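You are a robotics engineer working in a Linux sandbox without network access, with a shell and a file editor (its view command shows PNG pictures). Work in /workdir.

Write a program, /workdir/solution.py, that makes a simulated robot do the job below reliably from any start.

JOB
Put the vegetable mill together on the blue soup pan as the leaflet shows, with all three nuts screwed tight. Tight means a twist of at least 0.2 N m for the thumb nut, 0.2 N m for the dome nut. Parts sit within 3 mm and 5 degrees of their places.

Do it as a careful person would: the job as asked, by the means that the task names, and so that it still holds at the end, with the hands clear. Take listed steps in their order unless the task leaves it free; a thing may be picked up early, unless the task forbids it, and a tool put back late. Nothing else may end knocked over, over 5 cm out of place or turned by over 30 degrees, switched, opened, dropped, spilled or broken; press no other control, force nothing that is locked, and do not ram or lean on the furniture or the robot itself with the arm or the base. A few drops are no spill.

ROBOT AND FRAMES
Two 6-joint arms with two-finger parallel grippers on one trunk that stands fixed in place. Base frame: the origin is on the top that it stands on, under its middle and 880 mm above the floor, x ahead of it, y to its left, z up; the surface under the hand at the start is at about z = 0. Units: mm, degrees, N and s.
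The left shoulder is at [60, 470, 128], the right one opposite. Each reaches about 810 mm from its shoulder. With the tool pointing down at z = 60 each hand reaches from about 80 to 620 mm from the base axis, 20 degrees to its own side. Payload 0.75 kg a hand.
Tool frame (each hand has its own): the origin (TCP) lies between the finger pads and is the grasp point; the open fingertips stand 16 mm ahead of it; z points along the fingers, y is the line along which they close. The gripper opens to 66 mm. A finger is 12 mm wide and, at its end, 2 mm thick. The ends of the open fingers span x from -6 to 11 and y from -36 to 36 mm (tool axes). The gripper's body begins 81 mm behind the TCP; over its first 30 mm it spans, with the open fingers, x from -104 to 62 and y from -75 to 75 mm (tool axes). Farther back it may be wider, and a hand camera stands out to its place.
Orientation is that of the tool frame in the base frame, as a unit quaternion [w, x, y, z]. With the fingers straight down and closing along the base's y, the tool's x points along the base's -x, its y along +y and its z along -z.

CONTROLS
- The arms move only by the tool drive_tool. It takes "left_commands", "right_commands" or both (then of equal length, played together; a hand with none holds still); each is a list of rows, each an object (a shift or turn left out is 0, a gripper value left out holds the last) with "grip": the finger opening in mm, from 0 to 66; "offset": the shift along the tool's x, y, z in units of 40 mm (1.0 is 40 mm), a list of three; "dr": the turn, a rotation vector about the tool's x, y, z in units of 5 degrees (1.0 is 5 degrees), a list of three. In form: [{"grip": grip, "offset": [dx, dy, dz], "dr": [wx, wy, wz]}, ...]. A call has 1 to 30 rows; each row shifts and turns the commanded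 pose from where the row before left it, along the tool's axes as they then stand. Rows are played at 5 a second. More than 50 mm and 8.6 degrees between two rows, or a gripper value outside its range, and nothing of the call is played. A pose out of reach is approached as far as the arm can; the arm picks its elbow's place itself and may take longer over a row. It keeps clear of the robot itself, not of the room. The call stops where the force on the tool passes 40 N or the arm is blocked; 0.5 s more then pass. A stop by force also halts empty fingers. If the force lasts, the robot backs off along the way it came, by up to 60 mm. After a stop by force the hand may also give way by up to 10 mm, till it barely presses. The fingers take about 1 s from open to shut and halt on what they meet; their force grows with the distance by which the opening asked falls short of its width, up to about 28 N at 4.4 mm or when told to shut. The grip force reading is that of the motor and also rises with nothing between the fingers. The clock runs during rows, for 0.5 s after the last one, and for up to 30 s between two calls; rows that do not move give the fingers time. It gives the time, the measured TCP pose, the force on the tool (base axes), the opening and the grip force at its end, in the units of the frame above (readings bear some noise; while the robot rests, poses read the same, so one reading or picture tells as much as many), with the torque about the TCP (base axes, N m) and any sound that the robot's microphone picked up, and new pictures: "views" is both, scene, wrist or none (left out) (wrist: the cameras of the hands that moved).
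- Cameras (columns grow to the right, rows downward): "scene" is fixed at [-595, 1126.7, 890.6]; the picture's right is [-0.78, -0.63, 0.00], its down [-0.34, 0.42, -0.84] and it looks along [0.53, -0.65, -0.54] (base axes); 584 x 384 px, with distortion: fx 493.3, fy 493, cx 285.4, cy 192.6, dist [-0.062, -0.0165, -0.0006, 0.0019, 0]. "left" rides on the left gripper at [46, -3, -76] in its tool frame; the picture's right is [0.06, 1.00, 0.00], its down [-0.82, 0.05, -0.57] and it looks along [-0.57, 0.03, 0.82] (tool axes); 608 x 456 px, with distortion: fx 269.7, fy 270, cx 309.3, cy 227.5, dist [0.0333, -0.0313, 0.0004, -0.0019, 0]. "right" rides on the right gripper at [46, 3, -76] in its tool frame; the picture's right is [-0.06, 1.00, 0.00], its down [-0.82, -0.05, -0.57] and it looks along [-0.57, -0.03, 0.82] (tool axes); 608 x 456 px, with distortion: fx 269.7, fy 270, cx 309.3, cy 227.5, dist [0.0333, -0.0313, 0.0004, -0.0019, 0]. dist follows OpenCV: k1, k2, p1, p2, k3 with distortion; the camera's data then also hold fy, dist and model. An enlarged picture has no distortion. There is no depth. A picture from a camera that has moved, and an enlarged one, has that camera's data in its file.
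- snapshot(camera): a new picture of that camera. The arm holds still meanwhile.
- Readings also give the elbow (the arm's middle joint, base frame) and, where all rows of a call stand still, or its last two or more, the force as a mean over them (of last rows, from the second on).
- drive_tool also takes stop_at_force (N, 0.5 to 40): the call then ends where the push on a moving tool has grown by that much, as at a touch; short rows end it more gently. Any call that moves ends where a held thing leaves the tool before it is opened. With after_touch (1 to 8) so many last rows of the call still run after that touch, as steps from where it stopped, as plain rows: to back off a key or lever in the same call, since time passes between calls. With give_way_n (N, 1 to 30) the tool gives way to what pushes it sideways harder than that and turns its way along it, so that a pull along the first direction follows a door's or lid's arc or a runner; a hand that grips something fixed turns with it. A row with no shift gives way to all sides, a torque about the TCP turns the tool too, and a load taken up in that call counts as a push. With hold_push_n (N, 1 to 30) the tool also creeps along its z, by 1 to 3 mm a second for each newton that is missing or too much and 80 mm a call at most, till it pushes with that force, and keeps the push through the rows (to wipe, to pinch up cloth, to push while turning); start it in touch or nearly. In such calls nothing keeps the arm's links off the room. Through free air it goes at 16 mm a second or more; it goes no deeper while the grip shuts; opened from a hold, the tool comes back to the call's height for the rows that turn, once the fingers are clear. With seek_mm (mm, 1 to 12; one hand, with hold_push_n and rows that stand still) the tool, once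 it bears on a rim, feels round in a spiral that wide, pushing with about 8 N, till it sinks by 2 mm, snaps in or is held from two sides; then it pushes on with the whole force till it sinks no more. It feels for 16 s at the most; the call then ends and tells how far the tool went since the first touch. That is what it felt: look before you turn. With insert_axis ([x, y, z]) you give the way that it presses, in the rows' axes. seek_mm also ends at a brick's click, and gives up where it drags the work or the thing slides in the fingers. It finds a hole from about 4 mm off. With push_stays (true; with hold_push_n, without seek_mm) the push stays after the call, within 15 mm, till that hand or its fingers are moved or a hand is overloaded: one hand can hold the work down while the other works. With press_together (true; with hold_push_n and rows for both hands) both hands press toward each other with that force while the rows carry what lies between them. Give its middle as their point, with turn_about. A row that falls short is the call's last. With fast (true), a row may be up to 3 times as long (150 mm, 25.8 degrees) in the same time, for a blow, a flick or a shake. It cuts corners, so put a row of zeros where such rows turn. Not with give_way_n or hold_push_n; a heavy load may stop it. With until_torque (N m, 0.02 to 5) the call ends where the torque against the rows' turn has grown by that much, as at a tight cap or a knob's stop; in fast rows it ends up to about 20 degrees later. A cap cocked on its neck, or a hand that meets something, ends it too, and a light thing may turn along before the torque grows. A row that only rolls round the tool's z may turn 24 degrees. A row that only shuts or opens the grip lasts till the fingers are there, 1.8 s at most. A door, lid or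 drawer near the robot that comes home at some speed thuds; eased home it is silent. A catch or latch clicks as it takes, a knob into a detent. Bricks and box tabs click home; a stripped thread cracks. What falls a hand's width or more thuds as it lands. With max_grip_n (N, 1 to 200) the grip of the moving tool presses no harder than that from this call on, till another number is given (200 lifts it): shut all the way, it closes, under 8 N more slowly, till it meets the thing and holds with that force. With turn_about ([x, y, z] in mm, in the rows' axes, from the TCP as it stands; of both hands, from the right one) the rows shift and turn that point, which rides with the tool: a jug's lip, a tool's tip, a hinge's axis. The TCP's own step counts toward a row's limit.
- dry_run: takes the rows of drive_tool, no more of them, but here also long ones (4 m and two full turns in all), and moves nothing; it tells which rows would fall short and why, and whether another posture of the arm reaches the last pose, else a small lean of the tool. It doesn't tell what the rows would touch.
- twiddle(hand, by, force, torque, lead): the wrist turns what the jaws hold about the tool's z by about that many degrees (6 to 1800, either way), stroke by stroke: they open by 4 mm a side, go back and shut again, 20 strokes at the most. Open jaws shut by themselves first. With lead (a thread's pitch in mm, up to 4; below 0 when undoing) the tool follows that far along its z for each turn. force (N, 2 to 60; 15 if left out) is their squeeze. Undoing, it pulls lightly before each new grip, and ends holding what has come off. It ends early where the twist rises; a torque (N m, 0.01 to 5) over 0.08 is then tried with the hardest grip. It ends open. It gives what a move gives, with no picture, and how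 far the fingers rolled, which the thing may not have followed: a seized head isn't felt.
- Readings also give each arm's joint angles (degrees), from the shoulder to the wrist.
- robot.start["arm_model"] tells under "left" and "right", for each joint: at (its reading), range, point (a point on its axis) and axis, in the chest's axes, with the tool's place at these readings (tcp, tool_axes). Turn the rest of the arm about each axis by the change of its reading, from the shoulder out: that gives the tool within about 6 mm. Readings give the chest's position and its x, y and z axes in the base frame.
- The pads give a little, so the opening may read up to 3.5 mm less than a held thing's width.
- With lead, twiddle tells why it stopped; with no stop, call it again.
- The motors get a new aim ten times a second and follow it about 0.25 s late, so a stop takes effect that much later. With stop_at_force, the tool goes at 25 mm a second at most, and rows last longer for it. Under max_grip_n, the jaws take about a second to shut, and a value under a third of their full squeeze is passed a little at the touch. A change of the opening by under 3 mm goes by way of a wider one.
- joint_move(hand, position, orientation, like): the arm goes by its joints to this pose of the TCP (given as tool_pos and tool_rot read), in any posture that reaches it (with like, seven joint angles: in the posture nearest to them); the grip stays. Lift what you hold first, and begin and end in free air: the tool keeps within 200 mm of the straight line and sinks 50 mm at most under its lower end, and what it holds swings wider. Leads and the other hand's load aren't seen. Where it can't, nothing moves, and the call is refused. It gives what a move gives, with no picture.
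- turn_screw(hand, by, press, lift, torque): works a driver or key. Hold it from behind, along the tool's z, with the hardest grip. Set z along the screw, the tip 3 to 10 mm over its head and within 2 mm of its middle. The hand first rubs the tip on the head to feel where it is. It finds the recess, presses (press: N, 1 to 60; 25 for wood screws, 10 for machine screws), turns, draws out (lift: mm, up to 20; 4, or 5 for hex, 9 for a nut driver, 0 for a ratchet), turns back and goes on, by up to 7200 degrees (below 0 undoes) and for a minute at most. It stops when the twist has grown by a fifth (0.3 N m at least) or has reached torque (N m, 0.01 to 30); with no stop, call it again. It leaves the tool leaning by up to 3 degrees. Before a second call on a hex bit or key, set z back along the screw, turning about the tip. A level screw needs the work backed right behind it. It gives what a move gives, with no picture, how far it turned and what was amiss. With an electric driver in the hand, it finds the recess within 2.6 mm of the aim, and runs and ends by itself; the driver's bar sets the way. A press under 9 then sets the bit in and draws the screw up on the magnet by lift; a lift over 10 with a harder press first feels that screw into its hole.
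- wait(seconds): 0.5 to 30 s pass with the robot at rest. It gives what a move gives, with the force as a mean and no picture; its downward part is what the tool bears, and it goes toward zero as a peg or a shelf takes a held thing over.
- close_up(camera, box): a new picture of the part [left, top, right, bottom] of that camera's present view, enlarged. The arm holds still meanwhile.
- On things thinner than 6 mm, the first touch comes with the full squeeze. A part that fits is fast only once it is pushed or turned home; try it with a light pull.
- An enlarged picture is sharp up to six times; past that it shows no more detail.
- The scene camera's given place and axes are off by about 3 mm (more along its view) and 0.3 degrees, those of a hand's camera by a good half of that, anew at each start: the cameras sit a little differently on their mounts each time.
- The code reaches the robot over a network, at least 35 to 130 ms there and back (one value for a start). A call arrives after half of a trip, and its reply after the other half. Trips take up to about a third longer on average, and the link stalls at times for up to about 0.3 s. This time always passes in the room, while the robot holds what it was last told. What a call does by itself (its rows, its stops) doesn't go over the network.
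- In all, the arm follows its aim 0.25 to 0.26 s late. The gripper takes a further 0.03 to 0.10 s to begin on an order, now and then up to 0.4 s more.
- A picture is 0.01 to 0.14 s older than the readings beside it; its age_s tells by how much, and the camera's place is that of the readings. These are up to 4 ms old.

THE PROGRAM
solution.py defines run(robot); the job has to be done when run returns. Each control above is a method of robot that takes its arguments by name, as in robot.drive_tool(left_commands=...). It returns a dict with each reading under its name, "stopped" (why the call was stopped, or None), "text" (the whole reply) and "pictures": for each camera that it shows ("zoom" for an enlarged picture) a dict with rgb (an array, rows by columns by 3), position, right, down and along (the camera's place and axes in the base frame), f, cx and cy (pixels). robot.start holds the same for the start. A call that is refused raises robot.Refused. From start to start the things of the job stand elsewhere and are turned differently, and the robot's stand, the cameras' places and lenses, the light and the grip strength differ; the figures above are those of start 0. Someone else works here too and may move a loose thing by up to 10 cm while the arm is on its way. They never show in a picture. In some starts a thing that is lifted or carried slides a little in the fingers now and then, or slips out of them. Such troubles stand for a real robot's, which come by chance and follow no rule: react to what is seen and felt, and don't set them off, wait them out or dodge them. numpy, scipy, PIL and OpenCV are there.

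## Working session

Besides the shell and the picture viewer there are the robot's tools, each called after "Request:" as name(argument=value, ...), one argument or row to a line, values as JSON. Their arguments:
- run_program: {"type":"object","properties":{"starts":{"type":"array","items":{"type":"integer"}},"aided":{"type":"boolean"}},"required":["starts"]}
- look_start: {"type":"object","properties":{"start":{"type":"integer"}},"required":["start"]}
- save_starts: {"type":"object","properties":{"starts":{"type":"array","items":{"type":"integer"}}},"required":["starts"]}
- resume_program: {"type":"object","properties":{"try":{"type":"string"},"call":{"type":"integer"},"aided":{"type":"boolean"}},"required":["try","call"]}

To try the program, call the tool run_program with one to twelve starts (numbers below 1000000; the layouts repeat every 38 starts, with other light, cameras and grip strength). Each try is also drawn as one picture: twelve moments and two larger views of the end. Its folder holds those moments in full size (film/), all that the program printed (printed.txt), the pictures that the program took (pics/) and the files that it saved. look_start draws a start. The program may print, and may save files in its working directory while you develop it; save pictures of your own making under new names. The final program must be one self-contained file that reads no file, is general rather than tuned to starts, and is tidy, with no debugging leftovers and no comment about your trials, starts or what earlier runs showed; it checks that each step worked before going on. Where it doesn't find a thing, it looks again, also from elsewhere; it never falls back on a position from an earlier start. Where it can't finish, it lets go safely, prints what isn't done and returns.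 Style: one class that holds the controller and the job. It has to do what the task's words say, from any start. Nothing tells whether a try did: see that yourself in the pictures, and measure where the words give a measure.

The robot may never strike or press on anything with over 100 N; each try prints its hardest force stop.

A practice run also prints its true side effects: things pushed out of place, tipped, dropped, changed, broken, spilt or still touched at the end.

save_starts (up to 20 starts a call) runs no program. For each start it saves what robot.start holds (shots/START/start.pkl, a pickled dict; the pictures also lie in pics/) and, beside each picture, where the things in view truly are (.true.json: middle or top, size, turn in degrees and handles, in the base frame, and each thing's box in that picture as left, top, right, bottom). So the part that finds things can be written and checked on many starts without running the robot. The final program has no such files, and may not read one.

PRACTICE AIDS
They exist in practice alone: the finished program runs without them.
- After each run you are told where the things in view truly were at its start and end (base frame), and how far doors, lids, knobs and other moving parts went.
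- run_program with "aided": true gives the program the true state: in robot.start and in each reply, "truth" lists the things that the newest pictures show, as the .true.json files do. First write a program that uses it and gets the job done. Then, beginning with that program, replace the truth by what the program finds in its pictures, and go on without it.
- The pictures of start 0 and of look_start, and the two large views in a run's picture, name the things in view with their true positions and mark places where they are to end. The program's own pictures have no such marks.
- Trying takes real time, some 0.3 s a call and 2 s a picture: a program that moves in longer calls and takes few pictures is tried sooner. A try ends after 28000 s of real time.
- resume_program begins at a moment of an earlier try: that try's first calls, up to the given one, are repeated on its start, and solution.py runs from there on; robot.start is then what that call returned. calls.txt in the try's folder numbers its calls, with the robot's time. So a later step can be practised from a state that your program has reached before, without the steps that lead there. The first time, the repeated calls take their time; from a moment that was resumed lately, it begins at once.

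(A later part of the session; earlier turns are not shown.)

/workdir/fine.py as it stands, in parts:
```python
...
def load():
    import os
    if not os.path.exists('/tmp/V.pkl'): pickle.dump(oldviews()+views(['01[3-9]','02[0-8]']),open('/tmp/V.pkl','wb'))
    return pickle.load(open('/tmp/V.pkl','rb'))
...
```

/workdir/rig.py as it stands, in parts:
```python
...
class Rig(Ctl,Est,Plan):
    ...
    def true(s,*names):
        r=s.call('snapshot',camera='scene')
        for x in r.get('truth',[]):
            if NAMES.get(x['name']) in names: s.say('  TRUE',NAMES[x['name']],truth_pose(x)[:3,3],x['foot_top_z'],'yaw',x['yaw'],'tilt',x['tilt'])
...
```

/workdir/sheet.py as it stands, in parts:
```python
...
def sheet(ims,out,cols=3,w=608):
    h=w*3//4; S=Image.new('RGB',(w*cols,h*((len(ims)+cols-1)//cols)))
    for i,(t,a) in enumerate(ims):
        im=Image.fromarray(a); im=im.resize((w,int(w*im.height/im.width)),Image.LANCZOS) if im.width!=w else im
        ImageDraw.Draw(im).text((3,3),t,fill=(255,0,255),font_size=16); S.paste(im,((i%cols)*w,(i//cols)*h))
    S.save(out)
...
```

```bash
cd /workdir; cat src/e_looking.py; cat t_sur.py t_st.py
```

```text
    # ------------------------------------------------------------ looking

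    def picture(self, hand, at=None, times=3):
        """A view of that hand's camera; with a point, an enlarged one around it."""
        arm = self.arms[hand]
        if at is None:
            picture = self.call('snapshot', camera=hand)['pictures'][hand]
        else:
            half = arm.view.size / 2 / times
            middle = np.clip(pixels(arm.view, carry(inv(self.eye(hand)), at)), half, arm.view.size - half)
            corners = np.r_[middle - half, middle + half].astype(int).tolist()
            picture = self.call('close_up', camera=hand, box=corners)['pictures']['zoom']
        self.note_joints(hand, inverse(hand, camera_pose(picture) @ inv(arm.mount)))
        view = view_of(picture, hand)
        view.fingers = fingers(arm.opening)
        if at is None:
            arm.view = view
        return view

    def outline(self, view, name):
        """A function that gives the visible part of a thing's outline for its pose in the camera's axes."""
        hand, model = view.hand, SHAPES.get(name, view.fingers)
        others = [(inv(self.pose(other)) @ self.eye(hand) if hand in self.bearers(other) else None,
                   self.pose_in(other, name), SHAPES.get(other, view.fingers))
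                  for other in [*self.things, hand] if other != name]

        def visible(pose):
            eye = inv(pose)[:3, 3]
            samples = np.vstack([model.edges] + [flanks(eye, *tube) for tube in model.tubes])
            samples = samples[in_picture(view, carry(pose, samples[:, :3]))]
            if name != hand:
                samples = samples[~hidden(samples[:, :3], eye, model)]
            for camera, relative, other in others:
                relative = relative if camera is None else camera @ pose
                samples = samples[~hidden(carry(relative, samples[:, :3]), carry(relative, eye), other)]
            return samples
        return visible

    def in_sight(self, view, name):
        return len(self.outline(view, name)(inv(self.eye(view.hand)) @ self.pose(name)))

    def fit(self, view, name, least=10):
        """Fit a thing's outline and learn from it if it fits. Gives the share of the outline that does."""
        scatter = np.diag(spread(.12, .12, .05, .1) ** 2)
        before = self.beliefs()
        for last in (False, True):
            pose, slopes = self.sighting(view.hand, name)
            fit = fit_outline(view, pose, slopes @ self.covariance @ slopes.T + scatter, self.outline(view, name), self.rng)
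            quality = fit.quality if fit and fit.count >= least and fit.surprise < 5 else 0
            if quality < FITS:
                self.believe(before)
                break
            final = last or fit.width < 6
            share = inv(np.eye(6) + fit.information @ scatter) * (1 if final else .02)
            self.learn(slopes, share @ fit.information, share @ fit.vector)
            if final:
                break
        view.fits[name] = quality
        return quality

    def track(self, view, name):
        """Fit a thing that may have shifted, ever more loosely until it fits well."""
        before, best = self.beliefs(), (0, 0, None)
        for slack in (0, 1, 3):
            self.loosen(name, slack * spread(2, 1.5, 2, 3))
            quality = self.fit(view, name)
            best = max(best, (quality - .04 * slack, quality, self.beliefs()), key=lambda entry: entry[0])
            self.believe(before)
            if quality >= FITS_WELL:
                break
        if best[1] >= FITS:
            self.believe(best[2])
        view.fits[name] = best[1]
        return best[1] >= FITS

    def look(self, hand, *names, closely=None):
        """Take a picture and learn from all that it shows. Tells whether the named things are where they should be."""
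        view = self.picture(hand)
        counts = {name: self.in_sight(view, name) for name in self.things if name not in self.covered()}
        found = {}
        for name in sorted(counts, key=lambda name: -counts[name] * (1 if name in names else 2)):
            if name in names:
                found[name] = self.track(view, name)
            elif counts[name] >= 25:
                self.fit(view, name, 25)
        for name, count in counts.items():
            loose = self.things[name].on is None and name not in self.done and name not in ('board', 'leaflet')
            if loose and view.fits.get(name, 1) < FITS and count > len(SHAPES[name].edges) / 3:
                found[name] = self.spot(view, name)
        if closely is not None:
            view = self.picture(hand, closely, 2.5)
            for name in names:
                found[name] = self.track(view, name) or found.get(name)
        return all(found.get(name) for name in names)

    def covered(self):
        return [name for name, cover in (('disc', 'paddle'), ('spring', 'bar')) if cover in self.done]

    def in_colour(self, view):
        if view.colours is None:
            view.colours = colour_maps(view, self.clear_of_fingers(view))
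        return view

    def agreement(self, view, name):
        """How well the colours suit a thing where it is thought to be: its worst cue, from -1 to 1."""
        eye, colours, cues = self.eye(view.hand), self.in_colour(view).colours, []
        for colour, *sets in LOOKS[name].cues:
            means = []
            for sign, points in ((sign, carry(self.pose(name), each)) for sign, each in zip(BOTH, sets) if len(each)):
                shown = in_picture(view, carry(inv(eye), points)) & ~self.screened(points, eye[:3, 3], [name, 'board'])
                columns, rows = np.rint(pixels(view, carry(inv(eye), points[shown]))).astype(int).T
                weight = colours['any'][rows, columns].sum()
                means.append(sign * colours[colour][rows, columns].sum() / max(weight, .6 * len(points)))
            cues.append(np.mean(means))
        return min(cues)

    def clear_of_fingers(self, view):
        """The picture's mask: 1 where the fingers leave the view free."""
        rows, columns = np.mgrid[0:view.size[1]:4, 0:view.size[0]:4]
        matrix = np.r_[np.c_[np.diag(view.focal), view.centre], [[0, 0, 1]]]
        rays = cv2.undistortPoints(np.c_[columns.ravel(), rows.ravel()].astype('f4')[:, None], matrix, np.array(view.lens))
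        mount = self.arms[view.hand].mount
        free = ~hidden(carry(mount, 200 * np.c_[rays[:, 0], np.ones(rows.size)]), mount[:3, 3], view.fingers)
        return cv2.resize(cv2.erode(free.reshape(rows.shape).astype('f4'), np.ones((3, 3))), tuple(view.size))

    def screened(self, points, eye, but=()):
        """Which points other things hide from the eye."""
        result = np.zeros(len(points), bool)
        for name in self.things:
            if name not in but:
                inward = inv(self.pose(name))
                result |= hidden(carry(inward, points), carry(inward, eye), SHAPES[name])
        return result

    def footing(self, point):
        """The height of what bears a thing at this point, and the doubt about that."""
        if 'board' not in self.things:
            return 4.5, 5
        outside = (np.abs(carry(inv(self.pose('board')), point)[:2]) - [137.5, 125]).max()
        return (4.5, 5) if abs(outside) < 12 else (0, 0) if outside > 0 else (9, 0)

    def on_counter(self, points):
        """Which points lie in the work area, between the counter's edge and the appliances behind the board."""
        back = self.pose('board')[0, 3] + 145 if 'board' in self.things else 520
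        return (points[..., 0] > -50) & (points[..., 0] < back) & (np.abs(points[..., 1] - 170) < 640)

    def spot(self, view, name, height=None):
        """Search a view for a thing by its colours and prove it by its outline."""
        hand, look, eye = view.hand, LOOKS[name], self.eye(view.hand)
        middle = np.array([0, 0, SHAPES[name].cloud[:, 2].mean() * (name != 'leaflet')])
        level = height if height is not None else 0 if look.size >= 60 and name != 'bar' else 5
        twins = [self.pose(other)[:3, 3] for other in self.things if other != name and LOOKS[other] is look]
        wrong = twins + [point for other, point in self.mistakes if LOOKS[other] is look]
        options = [(score, pose) for score, pose in proposals(self.in_colour(view), eye, look, level)
                   if self.on_counter(pose[:3, 3])
                   and all(norm(pose[:2, 3] - point[:2]) > 20 for point in wrong)
                   and (look.size >= 60 or not self.screened(carry(pose, [middle + (0, 0, 4)]), eye[:3, 3], [name])[0])]
        before, best, close_up = self.beliefs(), (0, None), None
        for score, pose in options[:3]:
            if look.size < 30 and close_up is None:
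                close_up = self.picture(hand, carry(pose, middle + (30 * (name == 'crank'), 0, 0)), 3 + (name != 'crank'))
            self.anchor(hand, name, pose, middle, level == 5)
            quality = self.fit(close_up or view, name, len(SHAPES[name].edges) / 3.5)
            agreement = self.agreement(view, name)
            if quality >= FITS and agreement >= AGREES and quality + agreement / 3 > best[0]:
                best = quality + agreement / 3, self.beliefs()
            self.believe(before)
        if best[1]:
            self.believe(best[1])
            view.fits[name] = best[0]
        return best[1] is not None

    def anchor(self, hand, name, pose, middle, stand):
        """Tie a thing to the line of sight on which it was spotted. It is entered anew if it was not expected there."""
        look, eye = LOOKS[name], self.eye(hand)[:3, 3]
        height, doubt = self.footing(pose[:3, 3]) if stand else (pose[2, 3], 0)
        sight = carry(pose, middle) - eye
        pose = frame(sight * (height - pose[2, 3]) / sight[2]) @ pose
        for anew in (name not in self.things, True):
            if anew:
                self.put(name, self.things[name].on if name in self.things else None, pose,
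                         spread(60, np.hypot(look.rest[0], doubt), look.rest[1], 30))
            known = self.pose(name)
            yaw = wrapped(yaw_of(pose) - yaw_of(known), look.period) if len(look.yaws) > 1 else 0
            across = np.eye(3) - np.outer(sight, sight) / (sight @ sight)
            lever = np.c_[known[:3, :3], known[:3, :3] @ np.cross(np.eye(3), middle).T]
            information = lever.T @ across @ lever / (2.5 + look.size / 25) ** 2
            information[5, 5] += (len(look.yaws) > 1) / rad(look.period / len(look.yaws) / 2 + 2) ** 2
            miss = np.r_[(pose[:3, 3] - known[:3, 3]) @ known[:3, :3], 0, 0, rad(yaw)]
            slopes = self.sighting(hand, name)[1]
            doubts = slopes @ self.covariance @ slopes.T
            if anew or miss @ information @ inv(np.eye(6) + doubts @ information) @ miss < 16:
                return self.learn(slopes, information, information @ miss)

    def survey(self, hand, wanted):
        """Take a picture and spot the wanted things in it. While the arm is new, known things are spotted too."""
        arm, view = self.arms[hand], self.picture(hand)
        for name in LOOKS:
            known = name in self.things
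            if known and name not in self.covered() and not self.holder(name) and self.in_sight(view, name) >= 25:
                new_arm = arm.views < 2 and not any(quality >= FITS for quality in view.fits.values())
                if new_arm or self.fit(view, name, 25) < FITS and name not in self.done:
                    self.spot(view, name)
            elif not known and name in wanted:
                self.spot(view, name)
        arm.views += sum(quality >= FITS_WELL for quality in view.fits.values()) > 0

import os; os.environ['OMP_NUM_THREADS']='1'
import pickle,sys,time,glob
exec(''.join(open(f'/workdir/src/{f}.py').read() for f in('a_geometry','b_shapes','c_vision','d_control','e_looking')))
cv2.setNumThreads(1)

CAL={st:(vs,est) for st,vs,est in pickle.load(open('/tmp/cal.pkl','rb'))}
class Replay:
    class Refused(Exception): pass
    def snapshot(s,camera): return s.now
    def close_up(s,camera,box):
        p=s.now['pictures'][camera]; v=view_of(p,camera); k=608/(box[2]-box[0]); K=np.r_[np.c_[np.diag(v.focal),v.centre],[[0,0,1]]]
        c=(v.centre-box[:2]+.5)*k-.5; N=np.array([[p['f']*k,0,c[0]],[0,p['f']*k,c[1]],[0,0,1]])
        m=cv2.initUndistortRectifyMap(K,np.array(v.lens,float),None,N,(608,456),cv2.CV_32FC1)
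        q={x:p[x] for x in('position','right','down','along')}; q.update(rgb=cv2.remap(p['rgb'],*m,cv2.INTER_CUBIC),f=p['f']*k,cx=c[0],cy=c[1]); return {'pictures':{'zoom':q}}
ST=[]
class T(Mill):
    def anchor(s,hand,name,pose,middle,stand): s.tried=pose; s.eye0=s.eye(hand); Mill.anchor(s,hand,name,pose,middle,stand); s.flag=True
    def fit(s,view,name,least=10):
        if view is not s.arms[view.hand].view: view=s.arms[view.hand].view
        q=Mill.fit(s,view,name,least)
        if getattr(s,'flag',0):
            s.flag=False; O=s.trueT@inv(s.eye(view.hand))@s.pose(name)
            ok=any(norm(O[:2,3]-Q[:2,3])<14 and (len(LOOKS[name].yaws)==1 or abs(wrapped(yaw_of(O)-yaw_of(Q),LOOKS[name].period))<10) for m,Q in s.est.items() if m[:3]==name[:3] and (m[:3]!='bo' ) and m.rstrip('12')==name.rstrip(' 12'))
            sc=s.agreement(s.arms[view.hand].view,name)
            if q>0 and s.trust: ST.append((name.rstrip(' 12'),ok,sc,q,s.tag))
        return q
PP=[0]; _p=proposals
def proposals(*a): PP[0]=_p(*a); return PP[0]
for st in map(int,sys.argv[1:]):
    L=pickle.load(open(f'runs/029_start{st}/log.pkl','rb')); R=Replay(); R.start=L[0][2]; m=T(R); vs,m.est=CAL[st]; t=time.time(); s=''
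    for d in vs:
        m.take_readings([l[2] for l in L[:d['n']+1] if 'left_tool_pos' in l[2]][-1]); R.now=L[d['n']][2]; m.trueT=d['T']; m.tag=f"{st}/{d['n']}"; m.trust=not(st==5 and d['hand']=='right'); m.survey(d['hand'],list(LOOKS)); f=[q for q in m.arms[d['hand']].view.fits.values()]
        s+=f'{sum(q>=FITS for q in f)}/{len(f)} '
    B=m.est['board']@inv(m.pose('board')) if 'board' in m.things else np.eye(4)
    if abs(yaw_of(B))>90: B=m.est['board']@upright(yaw=180)@inv(m.pose('board'))
    err={n:min((norm((B@m.pose(n)-Q)[:3,3]),abs(wrapped(yaw_of(B@m.pose(n))-yaw_of(Q),LOOKS[n].period))*(len(LOOKS[n].yaws)>1)) for k,Q in m.est.items() if k.rstrip('12')==n.rstrip(' 12')) for n in m.things}
    print(st,'%.0fs'%(time.time()-t),s,'missing',[n for n in LOOKS if n not in m.things],'off',{n:(round(e[0]),round(e[1])) for n,e in err.items() if e[0]>3 or e[1]>3},flush=True)
pickle.dump(ST,open(f'/tmp/st{sys.argv[1]}.pkl','wb'))
import pickle,numpy as np
S=pickle.load(open('/tmp/st2.pkl','rb'))+pickle.load(open('/tmp/st17.pkl','rb'))
for n in dict.fromkeys(s[0] for s in S):
    g=sorted((sc,sc,q) for m,ok,sc,q,t in S if m==n and ok); b=sorted((sc,sc,q,t) for m,ok,sc,q,t in S if m==n and not ok)[::-1]
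    print(n,len(g),'good',' '.join('(%.2f,%.2f)'%x[1:] for x in g[:3]+g[len(g)//2:][:1]),'| bad',len(b),' '.join('(%.2f,%.2f)%s'%x[1:] for x in b[:3]))
```

```bash
cd /workdir; cat plan.py; echo ------; cat xp.py; echo -----; cat dev.py; echo ----; cat solution.py; echo ----; cat parts.py | head -40
```

```text
from est import *
from ctl import LO,HI
BODY=[box(-30,30,-75,75,-110,-81,0),box(30,64,-12,12,-97,-73,0),box(-104,-30,-24,24,-140,-81,0),box(-35,35,-35,35,-235,-110,0)]
def outline(name):
    X=np.vstack(model(name,P,np.array([900,300,400.]))[0])[:,:3]; X=X[np.isfinite(X).all(1)]
    extra={'pan':[ring(85,z) for z in (0,30,60)],'bowl':[ring(62+.6*(z-12),z) for z in (25,40,55)],'paddle':[ring(30,25,16),ring(56,25,40)],'crank':[ring(8,50,8,(66,0))],
           'leaflet':[seg([x,0,0],[x,163,261],14) for x in range(-210,211,30)]+[seg([x,0,0],[x,193,0],12) for x in (-210,210)]}.get(name,[])
    X=np.vstack([X]+[e[:,:3] for e in extra]); return X[np.unique(np.floor(X/7),axis=0,return_index=True)[1]]
OUTLINE={n:outline(n) for n in THINGS}
def planes(blocks):
    n=max(map(len,blocks)); return np.array([np.vstack([B,np.repeat(B[:1],n-len(B),0)]) for B in blocks])
def hand_blocks(opening):
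    B=[]
    for sg in (1,-1):
        B.append(hull(np.array([(x,sg*(opening/2+y),z) for z,xs,t in ((16,(-4,9),2.5),(-45,(-22,27),25),(-81,(-22,22),28)) for x in xs for y in (0,t)])))
    return B+BODY
def clearance(h,q,T,blocks,X):
    Y=(X-T[:3,3])@T[:3,:3]; Y=Y[np.linalg.norm(Y,axis=1)<330]; d=99.
    for B in blocks:
        if len(Y): d=min(d,(Y@B[:,:3].T-B[:,3]).max(1).min())
    elbow=SH[h]+rz(q[0])@ry(q[1]+CR)[:,2]*UP
    for a,b,r in ((T[:3,3]-TOOL*T[:3,2],elbow,36),(elbow,SH[h],45)):
        u=b-a; t=np.clip((X-a)@u/(u@u),0,1); d=min(d,np.linalg.norm(X-a-t[:,None]*u,axis=1).min()-r)
    return d
def reachable(h,T,margin=2):
    q=ik(h,T); return np.linalg.norm(T[:3,3]-TOOL*T[:3,2]-SH[h])<598 and (q>LO+rad(margin)).all() and (q<HI-rad(margin)).all()
def raised(h,q,z):
    T=fk(h,q); w=T[:3,3]-TOOL*T[:3,2]-SH[h]; u=w.copy(); u[2]+=max(0,z-T[2,3])
    u[:2]*=min(1,np.sqrt(max(max(585,np.linalg.norm(w))**2-u[2]**2,1e4))/np.hypot(*u[:2]))
    return np.clip(ik(h,frame(T[:3,3]+u-w,T[:3,:3])),LO,HI)
def between(h,a,b,mm=20):
    n=int(np.ceil(max(1e-9,(np.abs(b-a)*[550,550,400,250,250,120]).max()/mm)))
    return [a+(b-a)*t for t in np.arange(1,n+1)/n]
class Plan:
    def cloud(s,skip=()):
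        X=[move(s.pose(m),OUTLINE[m]) for m in s.thing if m not in skip and s.chain(m)[-1] not in SH]
        if 'board' in s.thing:
            x=s.pose('board')[0,3]
            X+=[np.array([(x+(185 if z<110 else 215),y,z) for y in range(-450,900,30) for z in range(20,300,30)])]
        return np.vstack(X)
    def blocks(s,h):
        B=hand_blocks(s.r[h+'_opening'])
        for m,t in s.thing.items():
            if t.on==h:
                X=OUTLINE[m]; b=box(*np.c_[X.min(0),X.max(0)].ravel(),0); T=inv(s.tool(h))@s.pose(m); n=b[:,:3]@T[:3,:3].T
                B.append(np.c_[n,b[:,3]+n@T[:3,3]])
        return B
    def route(s,h,goal):
        X=s.cloud(); B=s.blocks(h); a=s.q[h]; b=ik(h,s.reading(h,goal)); room=lambda q: clearance(h,q,s.tool(h,q),B,X)
        need=min(25,room(a)-2,room(b)-2); za,zb=fk(h,a)[2,3],fk(h,b)[2,3]; best=(-1e9,None)
        for z in [0,*np.arange(min(za,zb)+25,420,25)]:
            for mid in (0,1):
                via=[a,raised(h,a,z),raised(h,b,z),b]
                if mid: via.insert(2,raised(h,(via[1]+via[2])/2,z+90))
                path=[q for u,w in zip(via,via[1:]) for q in between(h,u,w)]; d=1e9
                for q in path[::-1]:
                    d=min(d,room(q))
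                    if d<best[0]: break
                if d>best[0]: best=(d,via)
                if d>=need: return via,d
        return best[1],best[0]
------
from rig import *
def wall(a,depth,sg=1):
    s=rad(30.4); return frame(R=rz(rad(a)))@frame([96.5-depth*np.sin(s),0,70-depth*np.cos(s)],ry(s)@rz(sg*np.pi/2)@DOWN)
def az(h,p): return deg(np.arctan2(p[1]-SH[h][1],p[0]-SH[h][0]))
def pick(c,h,name,G,opening,back=45,z=170,sd=(1.5,1.5,1.5,2,2,2),lift=40):
    L=inv(c.pose(name))@G; c.grip(h,opening,0); c.fly(h,G@frame([0,0,-back]),z); c.see(h); G=c.pose(name)@L
    c.go(h,G@frame([0,0,-8]),step=12); c.see(h,[name,h]); G=c.pose(name)@L; c.go(h,G); c.settle(h,G); c.grip(h,0); c.take(h,name,sd)
    c.go(h,up(G,lift),step=10); c.see(h,[name]); c.cmp(name); c.say('in hand',gap(inv(L),inv(c.tool(h))@c.pose(name))*[1,1,1,57,57,57])
def aim(c,h,name,on,seat,d): return up(c.pose(on)@seat,d)@inv(c.pose(name))@c.tool(h)
def hover(c,h,name,on,seat,d,fly=None,zoom=None):
    if fly: c.fly(h,aim(c,h,name,on,seat,d),fly)
    else: c.go(h,aim(c,h,name,on,seat,d),step=10)
    c.loosen(name,(.3,.3,.3,.5,.5,.5)); c.see(h); 
    if zoom is not None: c.see(h,at=move(c.pose(name),np.array(zoom,float)))
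    c.cmp(name,on); c.settle(h,aim(c,h,name,on,seat,d))
def sink(c,h,name,on,seat,ds):
    for d in ds:
        T=aim(c,h,name,on,seat,d); a=c.arm[h]; dz=T[2,3]-c.want[2,3] if d!=ds[0] else None
        if dz is None: c.go(h,T,step=3)
        else: shift(c,h,[0,0,dz])
        c.want=T; c.say('sink',d,c.off(h,T),c.force(h))
def shift(c,h,d,**k):
    a=c.arm[h]; n=int(np.ceil(np.linalg.norm(d)/3)); q=ik(h,a.cmd); dq=np.linalg.solve(a.J,np.r_[d,0,0,0])
    return c.send(h,[q+dq*t for t in np.arange(1,n+1)/n],**k)
def release(c,h,name,on,opening,back=50,sd=(1.5,1.5,1.5,1,1,2)):
    O=inv(c.pose(on))@c.pose(name); c.grip(h,opening); c.put(name,on,O,sd); c.go(h,c.tool(h)@frame([0,0,-back]),step=12); c.see(h); c.cmp(name); c.say('rel',gap(np.eye(4),inv(c.pose(on))@c.pose(name))*[1,1,1,57,57,57])
def turned(c,name,on,z): return frame([0,0,z],rz(rad(yaw_of(inv(c.pose(on))@c.pose(name)))))
def best(c,h,name,z,opening,yaws=range(-180,180,10)):
    D=c.pose(name)[:3,3]; X=c.cloud([name])
    return max((G for G in (down(D+[0,0,z],y) for y in yaws) if reachable(h,G)),key=lambda G:min(25,clearance(h,ik(h,G),G,hand_blocks(opening),X))-abs(ik(h,G)[5]))
def brief(r): return ' | '.join(l for l in r['text'].split('\n') if not l.startswith(('left_','right_','chest','clock')))[:500]
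def roll(c,h,to,step=22,grip=None,**k):
    a=c.arm[h]; q=ik(h,a.cmd); d=rad(to)-q[5]; n=int(np.ceil(abs(d)/rad(step))); rows=[{'dr':[0,0,float(deg(d/n)/5)]} for i in range(n)]
    r=c.call('drive_tool',**{h+'_commands':rows},**k)
    q[5]=a.q[5] if r['stopped'] else rad(to); a.cmd=fk(h,q); return r
def tq(c,h): return float(np.array(c.r[h+'_torque'])@c.arm[h].read[:3,2])
def tidy(): pass
def stroke_in(c,h,name,on,seat,z0,z1,n,tight=.36):
    a=c.arm[h]
    for i in range(n):
        r=roll(c,h,160,step=22 if i<4 else 11.5,until_torque=.12); c.say('stroke',i,bool(r['stopped']),brief(r)[55:150],c.tool('right')[:3,3],c.tool(h)[:3,3],deg(c.q[h][5]),'tq %.3f'%tq(c,h),c.force(h)); c.true(name.rstrip('12'),'bowl','crank')
        if r['stopped']:
            a.cmd=a.read.copy(); a.lag=np.clip(a.felt,-BAND,BAND); break
        c.grip(h,36,0); roll(c,h,-160); T=c.tool(h); T[:3,3]=move(c.pose(on),np.array([*seat[:2,3],max(z1,z0-i*.9)])); c.settle(h,T,1); c.grip(h,0,0)
    else: return
    for i in range(12):
        r=roll(c,h,deg(ik(h,c.arm[h].cmd)[5])+4); c.say('more',i,c.tool(h)[:3,3],'%.1f %.1f'%(deg(ik(h,a.cmd)[5]),deg(c.q[h][5])),'tq %.3f'%tq(c,h),c.force(h)); c.true(name.rstrip('12'),'bowl','crank')
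        if abs(tq(c,h))>tight: break
def level(p,az,el): return frame(p,rz(rad(az))@ry(rad(el))@np.array([[0,0,1],[0,-1,0],[1,0,0.]]))
-----
import numpy as np, pickle
from scipy.spatial.transform import Rotation as Rot
D=np.diag([-1.,1,-1])
def Rz(a): return Rot.from_euler('z',a,degrees=True).as_matrix()
def Ry(a): return Rot.from_euler('y',a,degrees=True).as_matrix()
def Rx(a): return Rot.from_euler('x',a,degrees=True).as_matrix()
def pose(r,h):
    q=r[h+'_tool_rot']
    return np.array(r[h+'_tool_pos'],float),Rot.from_quat([q[1],q[2],q[3],q[0]]).as_matrix()
def rows(p0,R0,p1,R1,step=40,ang=8):
    rv=Rot.from_matrix(R0.T@R1).as_rotvec()
    n=int(max(1,np.ceil(np.linalg.norm(p1-p0)/step),np.ceil(np.degrees(np.linalg.norm(rv))/ang)))
    out=[];R=R0
    for i in range(n):
        out.append({'offset':[float(v) for v in R.T@(p1-p0)/n/40],'dr':[float(v) for v in np.degrees(rv)/n/5]})
        R=R@Rot.from_rotvec(rv/n).as_matrix()
    return out
def proj(c,P):
    d=np.array(P)-c['position']
    return np.array([c['cx']+c['f']*(d@c['right'])/(d@c['along']),c['cy']+c['f']*(d@c['down'])/(d@c['along'])])
class Dev:
    def __init__(s,robot):
        s.robot=robot; s.r=robot.start; s.cam=dict(robot.start['pictures']); s.log=[]; s.n=0
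        s.cmd={h:pose(s.r,h) for h in ('left','right')}
        s.T={}
        for x in robot.start.get('truth',[]): s.T.setdefault(x['name'],[]).append(x)
    def call(s,name,**k):
        r=getattr(s.robot,name)(**k); s.n+=1
        if 'left_tool_pos' in r: s.r=r
        for c,p in r.get('pictures',{}).items(): s.cam[c]=p
        s.log.append((s.n,name,k,r))
        return r
    def save(s): pickle.dump(s.log,open('log.pkl','wb'))
    def go(s,h,p,R=None,step=40,ang=8,grip=None,**k):
        p0,R0=s.cmd[h]; p=np.array(p,float); R=R0 if R is None else R
        rs=rows(p0,R0,p,R,step,ang)
        if grip is not None: rs[0]['grip']=grip
        while rs:
            r=s.call('drive_tool',**{h+'_commands':rs[:30]},**k); rs=rs[30:]
        s.cmd[h]=(p,R)
        return r
    def zoom(s,c,P,half):
        u=proj(s.cam[c],P); W,H=(584,384) if c=='scene' else (608,456)
        hh=half*H/W
        u=np.clip(u,[half,hh],[W-half,H-hh])
        return s.call('close_up',camera=c,box=[int(u[0]-half),int(u[1]-hh),int(u[0]+half),int(u[1]+hh)])
    def show(s,h,tag=''):
        p,R=pose(s.r,h); pc,Rc=s.cmd[h]
        extra=[l for l in s.r['text'].split('\n') if ':' not in l or 'reach' in l or 'stop' in l]
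        print(s.n,tag,h,'pos',p,'err',np.round(p-pc,1),'rot',np.round(np.degrees(Rot.from_matrix(R@Rc.T).as_rotvec()),1),'F',s.r[h+'_contact_force'],'T',s.r[h+'_torque'],'op',s.r[h+'_opening'],s.r[h+'_grasp_force'],s.r['stopped'] or '',*extra)
----
import sys; sys.path.insert(0,'/workdir')
from xp import *
POSES={'left':[(290,200,0,0),(290,500,0,0),(200,560,90,0),(170,200,-90,0),(120,250,0,0)],
       'right':[(290,-130,0,0),(130,-150,0,0),(170,-220,90,0),(170,-70,90,0),(220,-330,-30,0)]}
def run(robot):
    c=Rig(robot)
    try:
        for h in SH:
            q=c.arm[h].q; c.follow(h,between(h,q,raised(h,q,325),40))
        for h in SH:
            for x,y,yaw,lean in POSES[h]:
                c.follow(h,between(h,c.arm[h].q,ik(h,down([x,y,320],yaw,lean)),40)); c.call('snapshot',camera=h)
            c.follow(h,between(h,c.arm[h].q,ik(h,down([200,SH[h][1]*.8,320],0)),40))
    finally: c.save()
----
from vis import *
import json,os
P0=dict(lf_w=210,dome_z0=3,cr_z3=50,spr_z0=1,spr_rt=9,pan_rb=82.6,pan_zb=6,pan_ro=88,pan_zo=84,pan_ri=83.5,pan_zi=84.5,pan_r0=82,pan_r1=86.5,pan_hx=112.5,pan_hz=76,pan_hy=20,pan_hr=4,pan_hy0=22,pan_hz0=70,
 disc_r=60,disc_t=2,hub_r=10,hub_z=18,hub_c=5.3,
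 bar_w=13,bar_l=122,bar_z=7.5,bar_hx=110,bar_hr=4.8,bar_cr=7.8,
 bowl_r=96,bowl_ri=93,bowl_z=70,led_r=50,led_z=3,led_r2=62,led_z2=12,fl_r=92,fl_z=14,lug_y=15,lug_x0=93,lug_x1=123,lug_z=73,stud_r=3,stud_x=110,stud_z=93,
 h_y0=110,h_y1=188,h_w=13,h_z=74,h_z0=64,
 pad_cr=11,pad_cz=30,pad_r=6,pad_z1=74,pad_z2=86,pad_s=4,pad_tr=2.8,pad_b0=10,pad_b1=28,pad_br=56,
 nut_r=13,nut_f=.5,nut_h=3,nut_z=16,nut_p=0,dome_r=12.5,dome_f=.5,dome_z=16,dome_r1=12,dome_z1=18,dome_r2=10.5,dome_z2=20,
 spr_r=9.4,spr_ri=7.4,spr_z=39,
 cr_w=10,cr_x0=-10,cr_x1=78,cr_z=12,cr_h=5,cr_k=68,cr_r0=8.5,cr_r1=11.5,cr_z1=36,cr_r2=11,cr_z2=46,cr_r3=7,
 lf_a=58,lf_0=2,lf_1=308,brd_x=137.5,brd_y=125,
 fa_x=7.3,fa_y=.2,fa_z=16.5,fb_x=-1.4,fb_y=0,fc_x=-22,fc_y=5,fd_x=13,fd_y=33,fo_y=2)
if os.path.exists('/workdir/dims.json'): P0.update(json.load(open('/workdir/dims.json')))
def pan(p,eye):
    E=[ring(p.pan_ro,p.pan_zo,120),ring(p.pan_ri,p.pan_zi,120),post(eye,p.pan_r0,10,p.pan_r1,75,14),ring(p.pan_rb,p.pan_zb,60)]
    for sg in (1,-1):
        E+=[flanks(eye,(sg*p.pan_hx,-15,p.pan_hz),p.pan_hr,(sg*p.pan_hx,15,p.pan_hz),p.pan_hr,10)]
        E+=[flanks(eye,(sg*90,k*p.pan_hy0,p.pan_hz0),p.pan_hr,(sg*109,k*p.pan_hy,p.pan_hz-1),p.pan_hr,5) for k in (1,-1)]
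    return E,lathe([(0,3),(p.pan_r0-3,3),(p.pan_ri+.3,83.5),(87.2,83.5),(p.pan_r0-1,0)]),[]
def disc(p,eye):
    return [ring(p.disc_r,p.disc_t,100),ring(p.hub_r,p.hub_z,30),ring(p.hub_c,p.hub_z,20),post(eye,p.hub_r,4,p.hub_r,17,6)],lathe([(59.5,0),(59.5,1.5),(p.hub_r-.3,1.5),(p.hub_r-.3,17.5),(0,17.5)]),[]
def bar(p,eye):
    E=[oblong(-p.bar_l,p.bar_l,-p.bar_w,p.bar_w,z,40,5,7) for z in (p.bar_z,8-p.bar_z)]+[ring(p.bar_hr,8,16,(x,0)) for x in (p.bar_hx,-p.bar_hx)]
    return E+[ring(p.bar_cr,8,24)],[],[box(-122,122,-p.bar_w,p.bar_w,.5,7.5)]
def board(p,eye):
    return [oblong(-p.brd_x,p.brd_x,-p.brd_y,p.brd_y,z,40,40,4) for z in (9,0)],[],[box(-137,137,-124.5,124.5,0,8.5)]
def bowl(p,eye):
    E=[ring(p.bowl_r,p.bowl_z,120),ring(p.bowl_ri,p.bowl_z,120),ring(p.led_r,p.led_z,80),ring(p.led_r2,p.led_z2,60),ring(p.fl_r,p.fl_z,80)]
    C=lathe([(p.led_r+.5,0),(p.led_r+.5,p.led_z-.3),(p.led_r2+.3,p.led_z-.3),(p.led_r2+.5,p.led_z2-.3),(p.bowl_ri+.3,p.bowl_z-.3),(p.bowl_r-.5,p.bowl_z-.3),(p.led_r2+3,p.fl_z-.3),(p.fl_r-.5,p.fl_z-.3)]); B=[]
    for sg in (1,-1):
        x0,x1=sorted((sg*p.lug_x0,sg*p.lug_x1))
        E+=[oblong(x0,x1,-p.lug_y,p.lug_y,p.lug_z,10,10),post(eye,p.stud_r,77,p.stud_r,92,6,(sg*p.stud_x,0)),ring(2.2,p.stud_z,6,(sg*p.stud_x,0))]
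        B+=[box(x0,x1,-p.lug_y,p.lug_y,p.lug_z-4,p.lug_z)]; C+=lathe([(2.6,73),(2.6,92)],(sg*p.stud_x,0))
    E+=[oblong(-p.h_w,p.h_w,-p.h_y1,-p.h_y0,z,4,16,5) for z in (p.h_z,p.h_z0)]
    return E,C,B+[box(-p.h_w,p.h_w,-p.h_y1,-p.h_y0,p.h_z0,p.h_z)]
A0,A1=-np.pi/2,-2*np.pi
def paddle(p,eye):
    s=p.pad_s
    E=[ring(p.pad_cr,p.pad_cz,24),post(eye,p.pad_r,p.pad_cz+2,p.pad_r,p.pad_z1,16),ring(p.pad_r,p.pad_z1,16),post(eye,p.pad_tr,p.pad_z2+1,p.pad_tr,98,5),ring(2.1,100,6)]
```

```bash
cd /workdir; ls shots/0 shots/0/pics; python3 -c "
import json
t=json.load(open('shots/0/pics/'+[f for f in __import__('os').listdir('shots/0/pics') if 'scene' in f and 'true' in f][0]))
for x in (t if isinstance(t,list) else t.get('things',t)): print(x)
"
```

```text
shots/0:
pics
start.pkl

shots/0/pics:
000_left.json
000_left.png
000_left.true.json
000_right.json
000_right.png
000_right.true.json
000_scene.json
000_scene.png
000_scene.true.json
{'name': 'enamel soup pan', 'centre': [360.0, 220.0, 43.0], 'size': [233.0, 176.0, 85.0], 'yaw': -90.0, 'tilt': 0, 'foot_top_z': [0.0, 85.0], 'box': [201, 169, 261, 220]}
{'name': 'mill bowl', 'centre': [313.0, 549.0, 47.0], 'size': [246.0, 284.0, 94.0], 'yaw': -154.0, 'tilt': 0, 'foot_top_z': [0.0, 94.0], 'box': [122, 214, 210, 284]}
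{'name': 'sieve disc', 'centre': [288.0, 20.0, 18.0], 'size': [120.0, 120.0, 18.0], 'yaw': 90.0, 'tilt': 0, 'foot_top_z': [9.0, 27.0], 'box': [273, 176, 308, 195]}
{'name': 'mill paddle', 'centre': [432.0, 20.0, 62.0], 'size': [112.0, 112.0, 100.0], 'yaw': 90.0, 'tilt': 0, 'foot_top_z': [12.0, 112.0], 'box': [253, 147, 274, 175]}
{'name': 'mill spring', 'centre': [475.0, -138.0, 29.0], 'size': [19.0, 19.0, 40.0], 'yaw': 90.0, 'tilt': 0, 'foot_top_z': [9.0, 49.0], 'box': [275, 141, 280, 153]}
{'name': 'cross bar', 'centre': [360.0, -83.0, 25.0], 'size': [244.0, 26.0, 8.0], 'yaw': 0.0, 'tilt': 0, 'foot_top_z': [21.0, 29.0], 'box': [266, 151, 322, 176]}
{'name': 'mill crank', 'centre': [88.0, -71.0, 25.0], 'size': [90.0, 23.0, 50.0], 'yaw': -55.0, 'tilt': 0, 'foot_top_z': [0.0, 50.0], 'box': [352, 177, 360, 201]}
{'name': 'thumb nut', 'centre': [428.0, -138.0, 17.0], 'size': [27.0, 27.0, 16.0], 'yaw': 90.0, 'tilt': 0, 'foot_top_z': [9.0, 25.0], 'box': [284, 150, 291, 157]}
{'name': 'thumb nut', 'centre': [380.0, -138.0, 17.0], 'size': [27.0, 27.0, 16.0], 'yaw': 90.0, 'tilt': 0, 'foot_top_z': [9.0, 25.0], 'box': [294, 154, 302, 160]}
{'name': 'dome nut', 'centre': [242.0, -132.0, 19.0], 'size': [26.0, 26.0, 20.0], 'yaw': -36.0, 'tilt': 0, 'foot_top_z': [9.0, 29.0], 'box': [324, 166, 331, 174]}
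{'name': 'mill parts board', 'centre': [360.0, -38.0, 13.0], 'size': [250.0, 275.0, 25.0], 'yaw': -90.0, 'tilt': 0, 'foot_top_z': [0.0, 25.0], 'box': [253, 149, 337, 203]}
{'name': 'switch', 'centre': [552.0, -232.0, 22.0], 'handles': [[549.0, -232.0, 13.0]], 'moves': 'turns', 'axis': [0.0, -1.0, 0.0], 'pivot': [554.0, -232.0, 22.0], 'now': -7.0, 'shut_open': [-7.0, 7.0], 'box': [275, 130, 280, 138]}
{'name': 'vegetable mill leaflet', 'centre': [322.0, -421.0, 133.0], 'size': [420.0, 193.0, 265.0], 'yaw': -96.0, 'tilt': 0, 'foot_top_z': [0.0, 265.0], 'box': [299, 59, 399, 165]}
{'name': 'lid', 'centre': [669.0, -220.0, 120.0], 'handles': [[570.0, -220.0, 82.0]], 'moves': 'turns', 'axis': [0.0, 1.0, 0.0], 'pivot': [762.0, -220.0, 78.0], 'now': -0.0, 'shut_open': [0.0, 88.0], 'box': [234, 94, 278, 124]}
{'name': 'switch', 'centre': [614.0, 242.0, 20.0], 'handles': [[611.0, 242.0, 12.0]], 'moves': 'turns', 'axis': [0.0, -1.0, 0.0], 'pivot': [615.0, 242.0, 20.0], 'now': -7.0, 'shut_open': [-7.0, 7.0], 'box': [172, 173, 178, 182]}
{'name': 'reamer', 'centre': [670.0, 40.0, 171.0], 'moves': 'turns', 'axis': [0.0, 0.0, 1.0], 'pivot': [670.0, 40.0, 170.0], 'now': 0.0, 'shut_open': [0.0, 90.0], 'box': [195, 109, 212, 113]}
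```

```bash
cd /workdir; python3 - <<'E'
import json,glob,collections,numpy as np
S=collections.defaultdict(list)
for st in range(38):
    T=[]
    for c in('scene','left','right'):
        t=json.load(open(f'shots/{st}/pics/000_{c}.true.json')); T+=t if isinstance(t,list) else t.get('things')
    b=[x for x in T if x['name']=='mill parts board'][0]['centre']
    seen=set()
    for x in T:
        k=(x['name'],tuple(x['centre']))
        if k in seen: continue
        seen.add(k)
        S[x['name']].append((x['centre'][0]-b[0],x['centre'][1]-b[1],x['centre'][2],x.get('size'),x.get('foot_top_z'),x.get('yaw')))
for n,v in S.items():
    a=np.array([x[:3] for x in v]); print(n,len(v),a.min(0),a.max(0),v[0][3:])
E
```

```text
Traceback (most recent call last):
  File "<stdin>", line 7, in <module>
IndexError: list index out of range
```

View /workdir/start0/pics/000_scene.png

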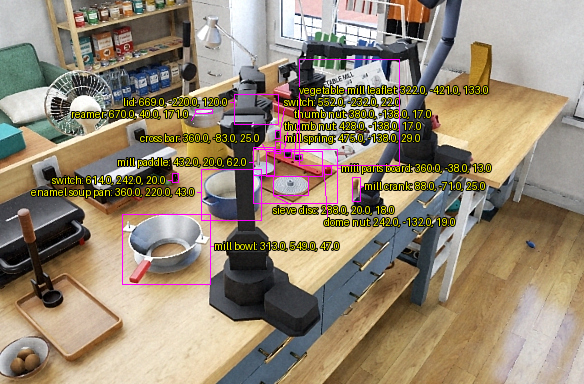

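```bash
cd /workdir; python3 - <<'E'
import json,glob,collections,numpy as np
S=collections.defaultdict(list)
for st in range(38):
    T=[]
    for c in('scene','left','right'):
        t=json.load(open(f'shots/{st}/pics/000_{c}.true.json')); T+=t if isinstance(t,list) else t.get('things')
    b=[x for x in T if x['name']=='mill parts board']
    if not b: continue
    b=b[0]['centre']
    seen=set()
    for x in T:
        k=(x['name'],tuple(x['centre']))
        if k in seen: continue
        seen.add(k)
        S[x['name']].append((x['centre'][0]-b[0],x['centre'][1]-b[1],x['centre'][2],x.get('size'),x.get('foot_top_z'),x.get('yaw')))
for n,v in S.items():
    a=np.array([x[:3] for x in v]); print(n,len(v),a.min(0),a.max(0),v[0][3:])
E
ls runs/029_start12 runs/029_start12/pics | head -40; cat sheet.py; cat rig.py
```

```text
enamel soup pan 37 [-151.  246.   43.] [ 28. 287.  43.] ([233.0, 176.0, 85.0], [0.0, 85.0], -90.0)
mill bowl 37 [-172.  531.   47.] [ 30. 605.  47.] ([246.0, 284.0, 94.0], [0.0, 94.0], -154.0)
sieve disc 37 [-228.   47.    9.] [-72. 174.  18.] ([120.0, 120.0, 18.0], [9.0, 27.0], 90.0)
mill paddle 37 [55. 34. 58.] [72. 58. 62.] ([112.0, 112.0, 100.0], [12.0, 112.0], 90.0)
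mill spring 36 [ 115. -100.   29.] [ 115. -100.   29.] ([19.0, 19.0, 40.0], [9.0, 49.0], 90.0)
cross bar 37 [  0. -45.  25.] [  0. -45.  25.] ([244.0, 26.0, 8.0], [21.0, 29.0], 0.0)
mill crank 37 [-296. -136.   25.] [-86. 191.  34.] ([90.0, 23.0, 50.0], [0.0, 50.0], -55.0)
thumb nut 72 [-300. -147.    8.] [76. 81. 17.] ([27.0, 27.0, 16.0], [9.0, 25.0], 90.0)
dome nut 36 [-307. -161.   10.] [ 31. 217.  19.] ([26.0, 26.0, 20.0], [9.0, 29.0], -36.0)
mill parts board 37 [ 0.  0. 13.] [ 0.  0. 13.] ([250.0, 275.0, 25.0], [0.0, 25.0], -90.0)
switch 55 [ 179. -542.   20.] [254. 280.  28.] (None, None, None)
vegetable mill leaflet 35 [ -46. -383.  133.] [  10. -353.  133.] ([420.0, 193.0, 265.0], [0.0, 265.0], -96.0)
lid 24 [ 307. -482.   94.] [ 309. -182.  120.] (None, None, None)
reamer 32 [310.  78. 171.] [310.  78. 171.] (None, None, None)
citrus press 12 [281.  78. 108.] [281.  78. 108.] ([156.0, 282.0, 216.0], [0.0, 216.0], -90.0)
egg cooker 6 [ 304. -182.   37.] [ 304. -182.   37.] ([172.0, 212.0, 74.0], [0.0, 74.0], -90.0)
arm 1 [372.  78. 367.] [372.  78. 367.] (None, None, None)
third upper bench drawer from the left 1 [-197.   71. -126.] [-197.   71. -126.] (None, None, None)
raclette pan 11 [284. 352.  47.] [284. 464.  47.] ([88.0, 179.0, 18.0], [38.0, 56.0], -90.0)
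raclette grill 3 [330. 408.  59.] [330. 408.  59.] ([300.0, 150.0, 118.0], [0.0, 118.0], -90.0)
waffle iron 2 [ 297. -482.   43.] [ 297. -482.   43.] ([210.0, 225.0, 86.0], [0.0, 86.0], -90.0)
lever 1 [ 52. 858. 189.] [ 52. 858. 189.] (None, None, None)
nutcracker 1 [-25. 858.  34.] [-25. 858.  34.] ([150.0, 260.0, 68.0], [0.0, 68.0], -90.0)
sandwich press switch 1 [179. 688.  28.] [179. 688.  28.] (None, None, None)
runs/029_start12:
calls.txt
film
film.png
log.pkl
o
out.txt
pics
printed.txt
solution.py

runs/029_start12/pics:
000_left.json
000_left.png
000_right.json
000_right.png
000_scene.json
000_scene.png
004_left.json
004_left.png
007_left.json
007_left.png
009_left.json
009_left.png
012_left.json
012_left.png
014_left.json
014_left.png
018_right.json
018_right.png
020_right.json
020_right.png
023_right.json
023_right.png
025_right.json
025_right.png
028_right.json
028_right.png
import pickle,sys,glob
from PIL import Image, ImageDraw
def load(run):
    d=sorted(glob.glob(f'/workdir/runs/{run}*'))[-1]
    return pickle.load(open(d+'/log.pkl','rb'))
def sheet(ims,out,cols=3,w=608):
    h=w*3//4; S=Image.new('RGB',(w*cols,h*((len(ims)+cols-1)//cols)))
    for i,(t,a) in enumerate(ims):
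        im=Image.fromarray(a); im=im.resize((w,int(w*im.height/im.width)),Image.LANCZOS) if im.width!=w else im
        ImageDraw.Draw(im).text((3,3),t,fill=(255,0,255),font_size=16); S.paste(im,((i%cols)*w,(i//cols)*h))
    S.save(out)
if __name__=='__main__':
    L=load(sys.argv[1]); a,b=int(sys.argv[2]),int(sys.argv[3]); cols=int(sys.argv[4]); w=int(sys.argv[5])
    ims=[(f'{n}{c[0]}',p['rgb']) for n,(name,k,r) in enumerate(L) for c,p in r.get('pictures',{}).items() if a<=n<=b and (len(sys.argv)<7 or c[0] in sys.argv[6])]
    print(len(ims)); sheet(ims,'/workdir/v/s1.png',cols,w)
import os,time
os.environ.setdefault('OMP_NUM_THREADS','1')
from ctl import *
from plan import *
from PIL import Image
class Rig(Ctl,Est,Plan):
    def __init__(s,robot,ck=None):
        Ctl.__init__(s,robot); s.tr={}; s.base=0; os.makedirs('o',exist_ok=True)
        if ck:
            s.__dict__.update(pickle.load(open(f'/workdir/ck/{ck}.pkl','rb'))); s.absorb(robot.start)
            if 'leaflet' not in s.ix: s.ix['leaflet']=np.arange(6)+len(s.x); s.x=np.pad(s.x,(0,6)); s.P=np.pad(s.P,(0,6)); s.put('leaflet',None,start_truth(0)['leaflet'],(5,5,1,1,1,2))
        else: s.init_est(robot.start)
    @property
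    def n(s): return s.base+len(s.log)-1
    def say(s,*a):
        with np.printoptions(precision=1,suppress=True,linewidth=200): print(s.n,*a,file=s.out,flush=True)
    def mark(s,name):
        d={k:v for k,v in s.__dict__.items() if k not in('robot','log','out','pics','T')}; d['base']=s.n
        pickle.dump(d,open(f'{name}.ck','wb')); s.say('MARK',name)
    def absorb(s,r):
        Ctl.absorb(s,r)
        if hasattr(s,'ix') and 'left_tool_pos' in r:
            for h in SH: s.moved(h,s.arm[h].q)
    def true(s,*names):
        r=s.call('snapshot',camera='scene')
        for x in r.get('truth',[]):
            if NAMES.get(x['name']) in names: s.say('  TRUE',NAMES[x['name']],truth_pose(x)[:3,3],x['foot_top_z'],'yaw',x['yaw'],'tilt',x['tilt'])
    def see(s,h,names=None,at=None,mag=2.5,first=False):
        if at is None: r=s.call('snapshot',camera=h); pic=r['pictures'][h]
        else:
            v=View(s.pics[h]); u=v.project(np.array(at,float),s.eye(h)); half=np.array([v.W,v.H])/2/mag; u=np.clip(u,half,[v.W,v.H]-half)
            r=s.call('close_up',camera=h,box=[int(x) for x in (*(u-half),*(u+half))]); pic=r['pictures']['zoom']
        v=s.view(h,pic); T0=s.eye(h)
        if names is None: names=sorted(s.thing,key=lambda m:-len(s.edges(v,m)(inv(T0)@s.pose(m))))
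        if first: s.fit(v,names[0],keep=False)
        for m in names: s.fit(v,m)
        r['est']={m:s.pose(m) for m in s.thing}; r['eye']=s.eye(h); r['on']={m:t.on for m,t in s.thing.items()}; r['opening']=s.r[h+'_opening']; r['hand']=h
        Image.fromarray(overlay(v)).save(f'o/{s.n:03}.png')
        s.say('see',h[0],(s.tool(h)@inv(s.tool(h))@s.eye(h)@inv(s.mount[h]))[:3,3]-(T0@inv(s.mount[h]))[:3,3],' '.join(f'{m}:{f.quality:.2f}/{f.sigma:.1f}' for m,f in v.fits.items() if f))
        s.last_truth=r.get('truth',[]); return v
    def cmp(s,*names):
        for x in s.last_truth:
            n=NAMES.get(x['name'])
            for m in names:
                if m and m.rstrip('12')==n:
                    O=truth_pose(x); E=s.pose(m)
                    if np.linalg.norm(O[:3,3]-E[:3,3])<40: s.say('  cmp',m,'true',O[:3,3],x['yaw'],x['tilt'],'est',E[:3,3],round(deg(np.arctan2(E[1,0],E[0,0])),1),round(deg(np.arccos(min(1,E[2,2]))),1))
    def go(s,h,T,**k): return s.line(h,s.reading(h,T),**k)
    def fly(s,h,T,z=None,**k):
        t=time.time(); via,d=s.route(h,T); s.say('route',round(d),[int(fk(h,q)[2,3]) for q in via],round(time.time()-t,1),deg(via[-1]).round())
        return s.follow(h,[q for u,w in zip(via,via[1:]) if np.abs(u-w).max()>1e-4 for q in between(h,u,w,40)] or via[-1:],**k)
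    def off(s,h,T):
        A=s.tool(h); return np.r_[A[:3,3]-T[:3,3],deg(log(A[:3,:3]@T[:3,:3].T))]
    def settle(s,h,T,tol=.7,n=4):
        for i in range(n):
            e=s.off(h,T)
            if np.hypot(*e[:2])<tol and abs(e[2])<1.5*tol and np.abs(e[3:]).max()<.5: break
            s.go(h,T)
        s.say('settle',i,s.off(h,T))
    def grip(s,h,w,n=1,**k):
        r=s.call('drive_tool',**{h+'_commands':[{'grip':w}]+[{}]*n},**k); s.say('grip',w,r[h+'_opening'],r[h+'_grasp_force']); return r
    def take(s,h,name,sd=(1.5,1.5,1.5,2,2,2)): s.put(name,h,inv(s.tool(h))@s.pose(name),sd)
    def force(s,h): return np.array(s.r[h+'_contact_force'])
    def seed(s,st,sd=(.5,.5,.3,.1,.1,.5)):
        for n,O in start_truth(st).items(): s.put(n,None,O,sd)
def up(T,d):
    U=T.copy(); U[2,3]+=d; return U
def yaw_of(T): return deg(np.arctan2(T[1,0],T[0,0]))
```

```bash
cd /workdir; python3 - <<'E'
import pickle
from sheet import *
ims=[]
for st,n,c in((12,4,'left'),(12,7,'left'),(12,18,'right'),(2,4,'left')):
    L=pickle.load(open(f'runs/029_start{st}/log.pkl','rb'))
    ims.append((f'{st}/{n}',L[n][2]['pictures'][c]['rgb']))
sheet(ims,'v/s1.png',2,608); print('ok')
E
```

```text
Traceback (most recent call last):
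  File "<stdin>", line 6, in <module>
KeyError: 'left'
```

```bash
cd /workdir; python3 - <<'E'
import pickle,numpy as np
from sheet import *
ims=[]
for st,ns in((12,(4,7,18)),(2,(4,))):
    for n in ns:
        import glob
        f=glob.glob(f'runs/029_start{st}/pics/{n:03}_*.png')[0]
        ims.append((f'{st}/{n}',np.array(Image.open(f).convert('RGB'))))
sheet(ims,'v/s1.png',2,608); print('ok')
E
```

```text
ok
```

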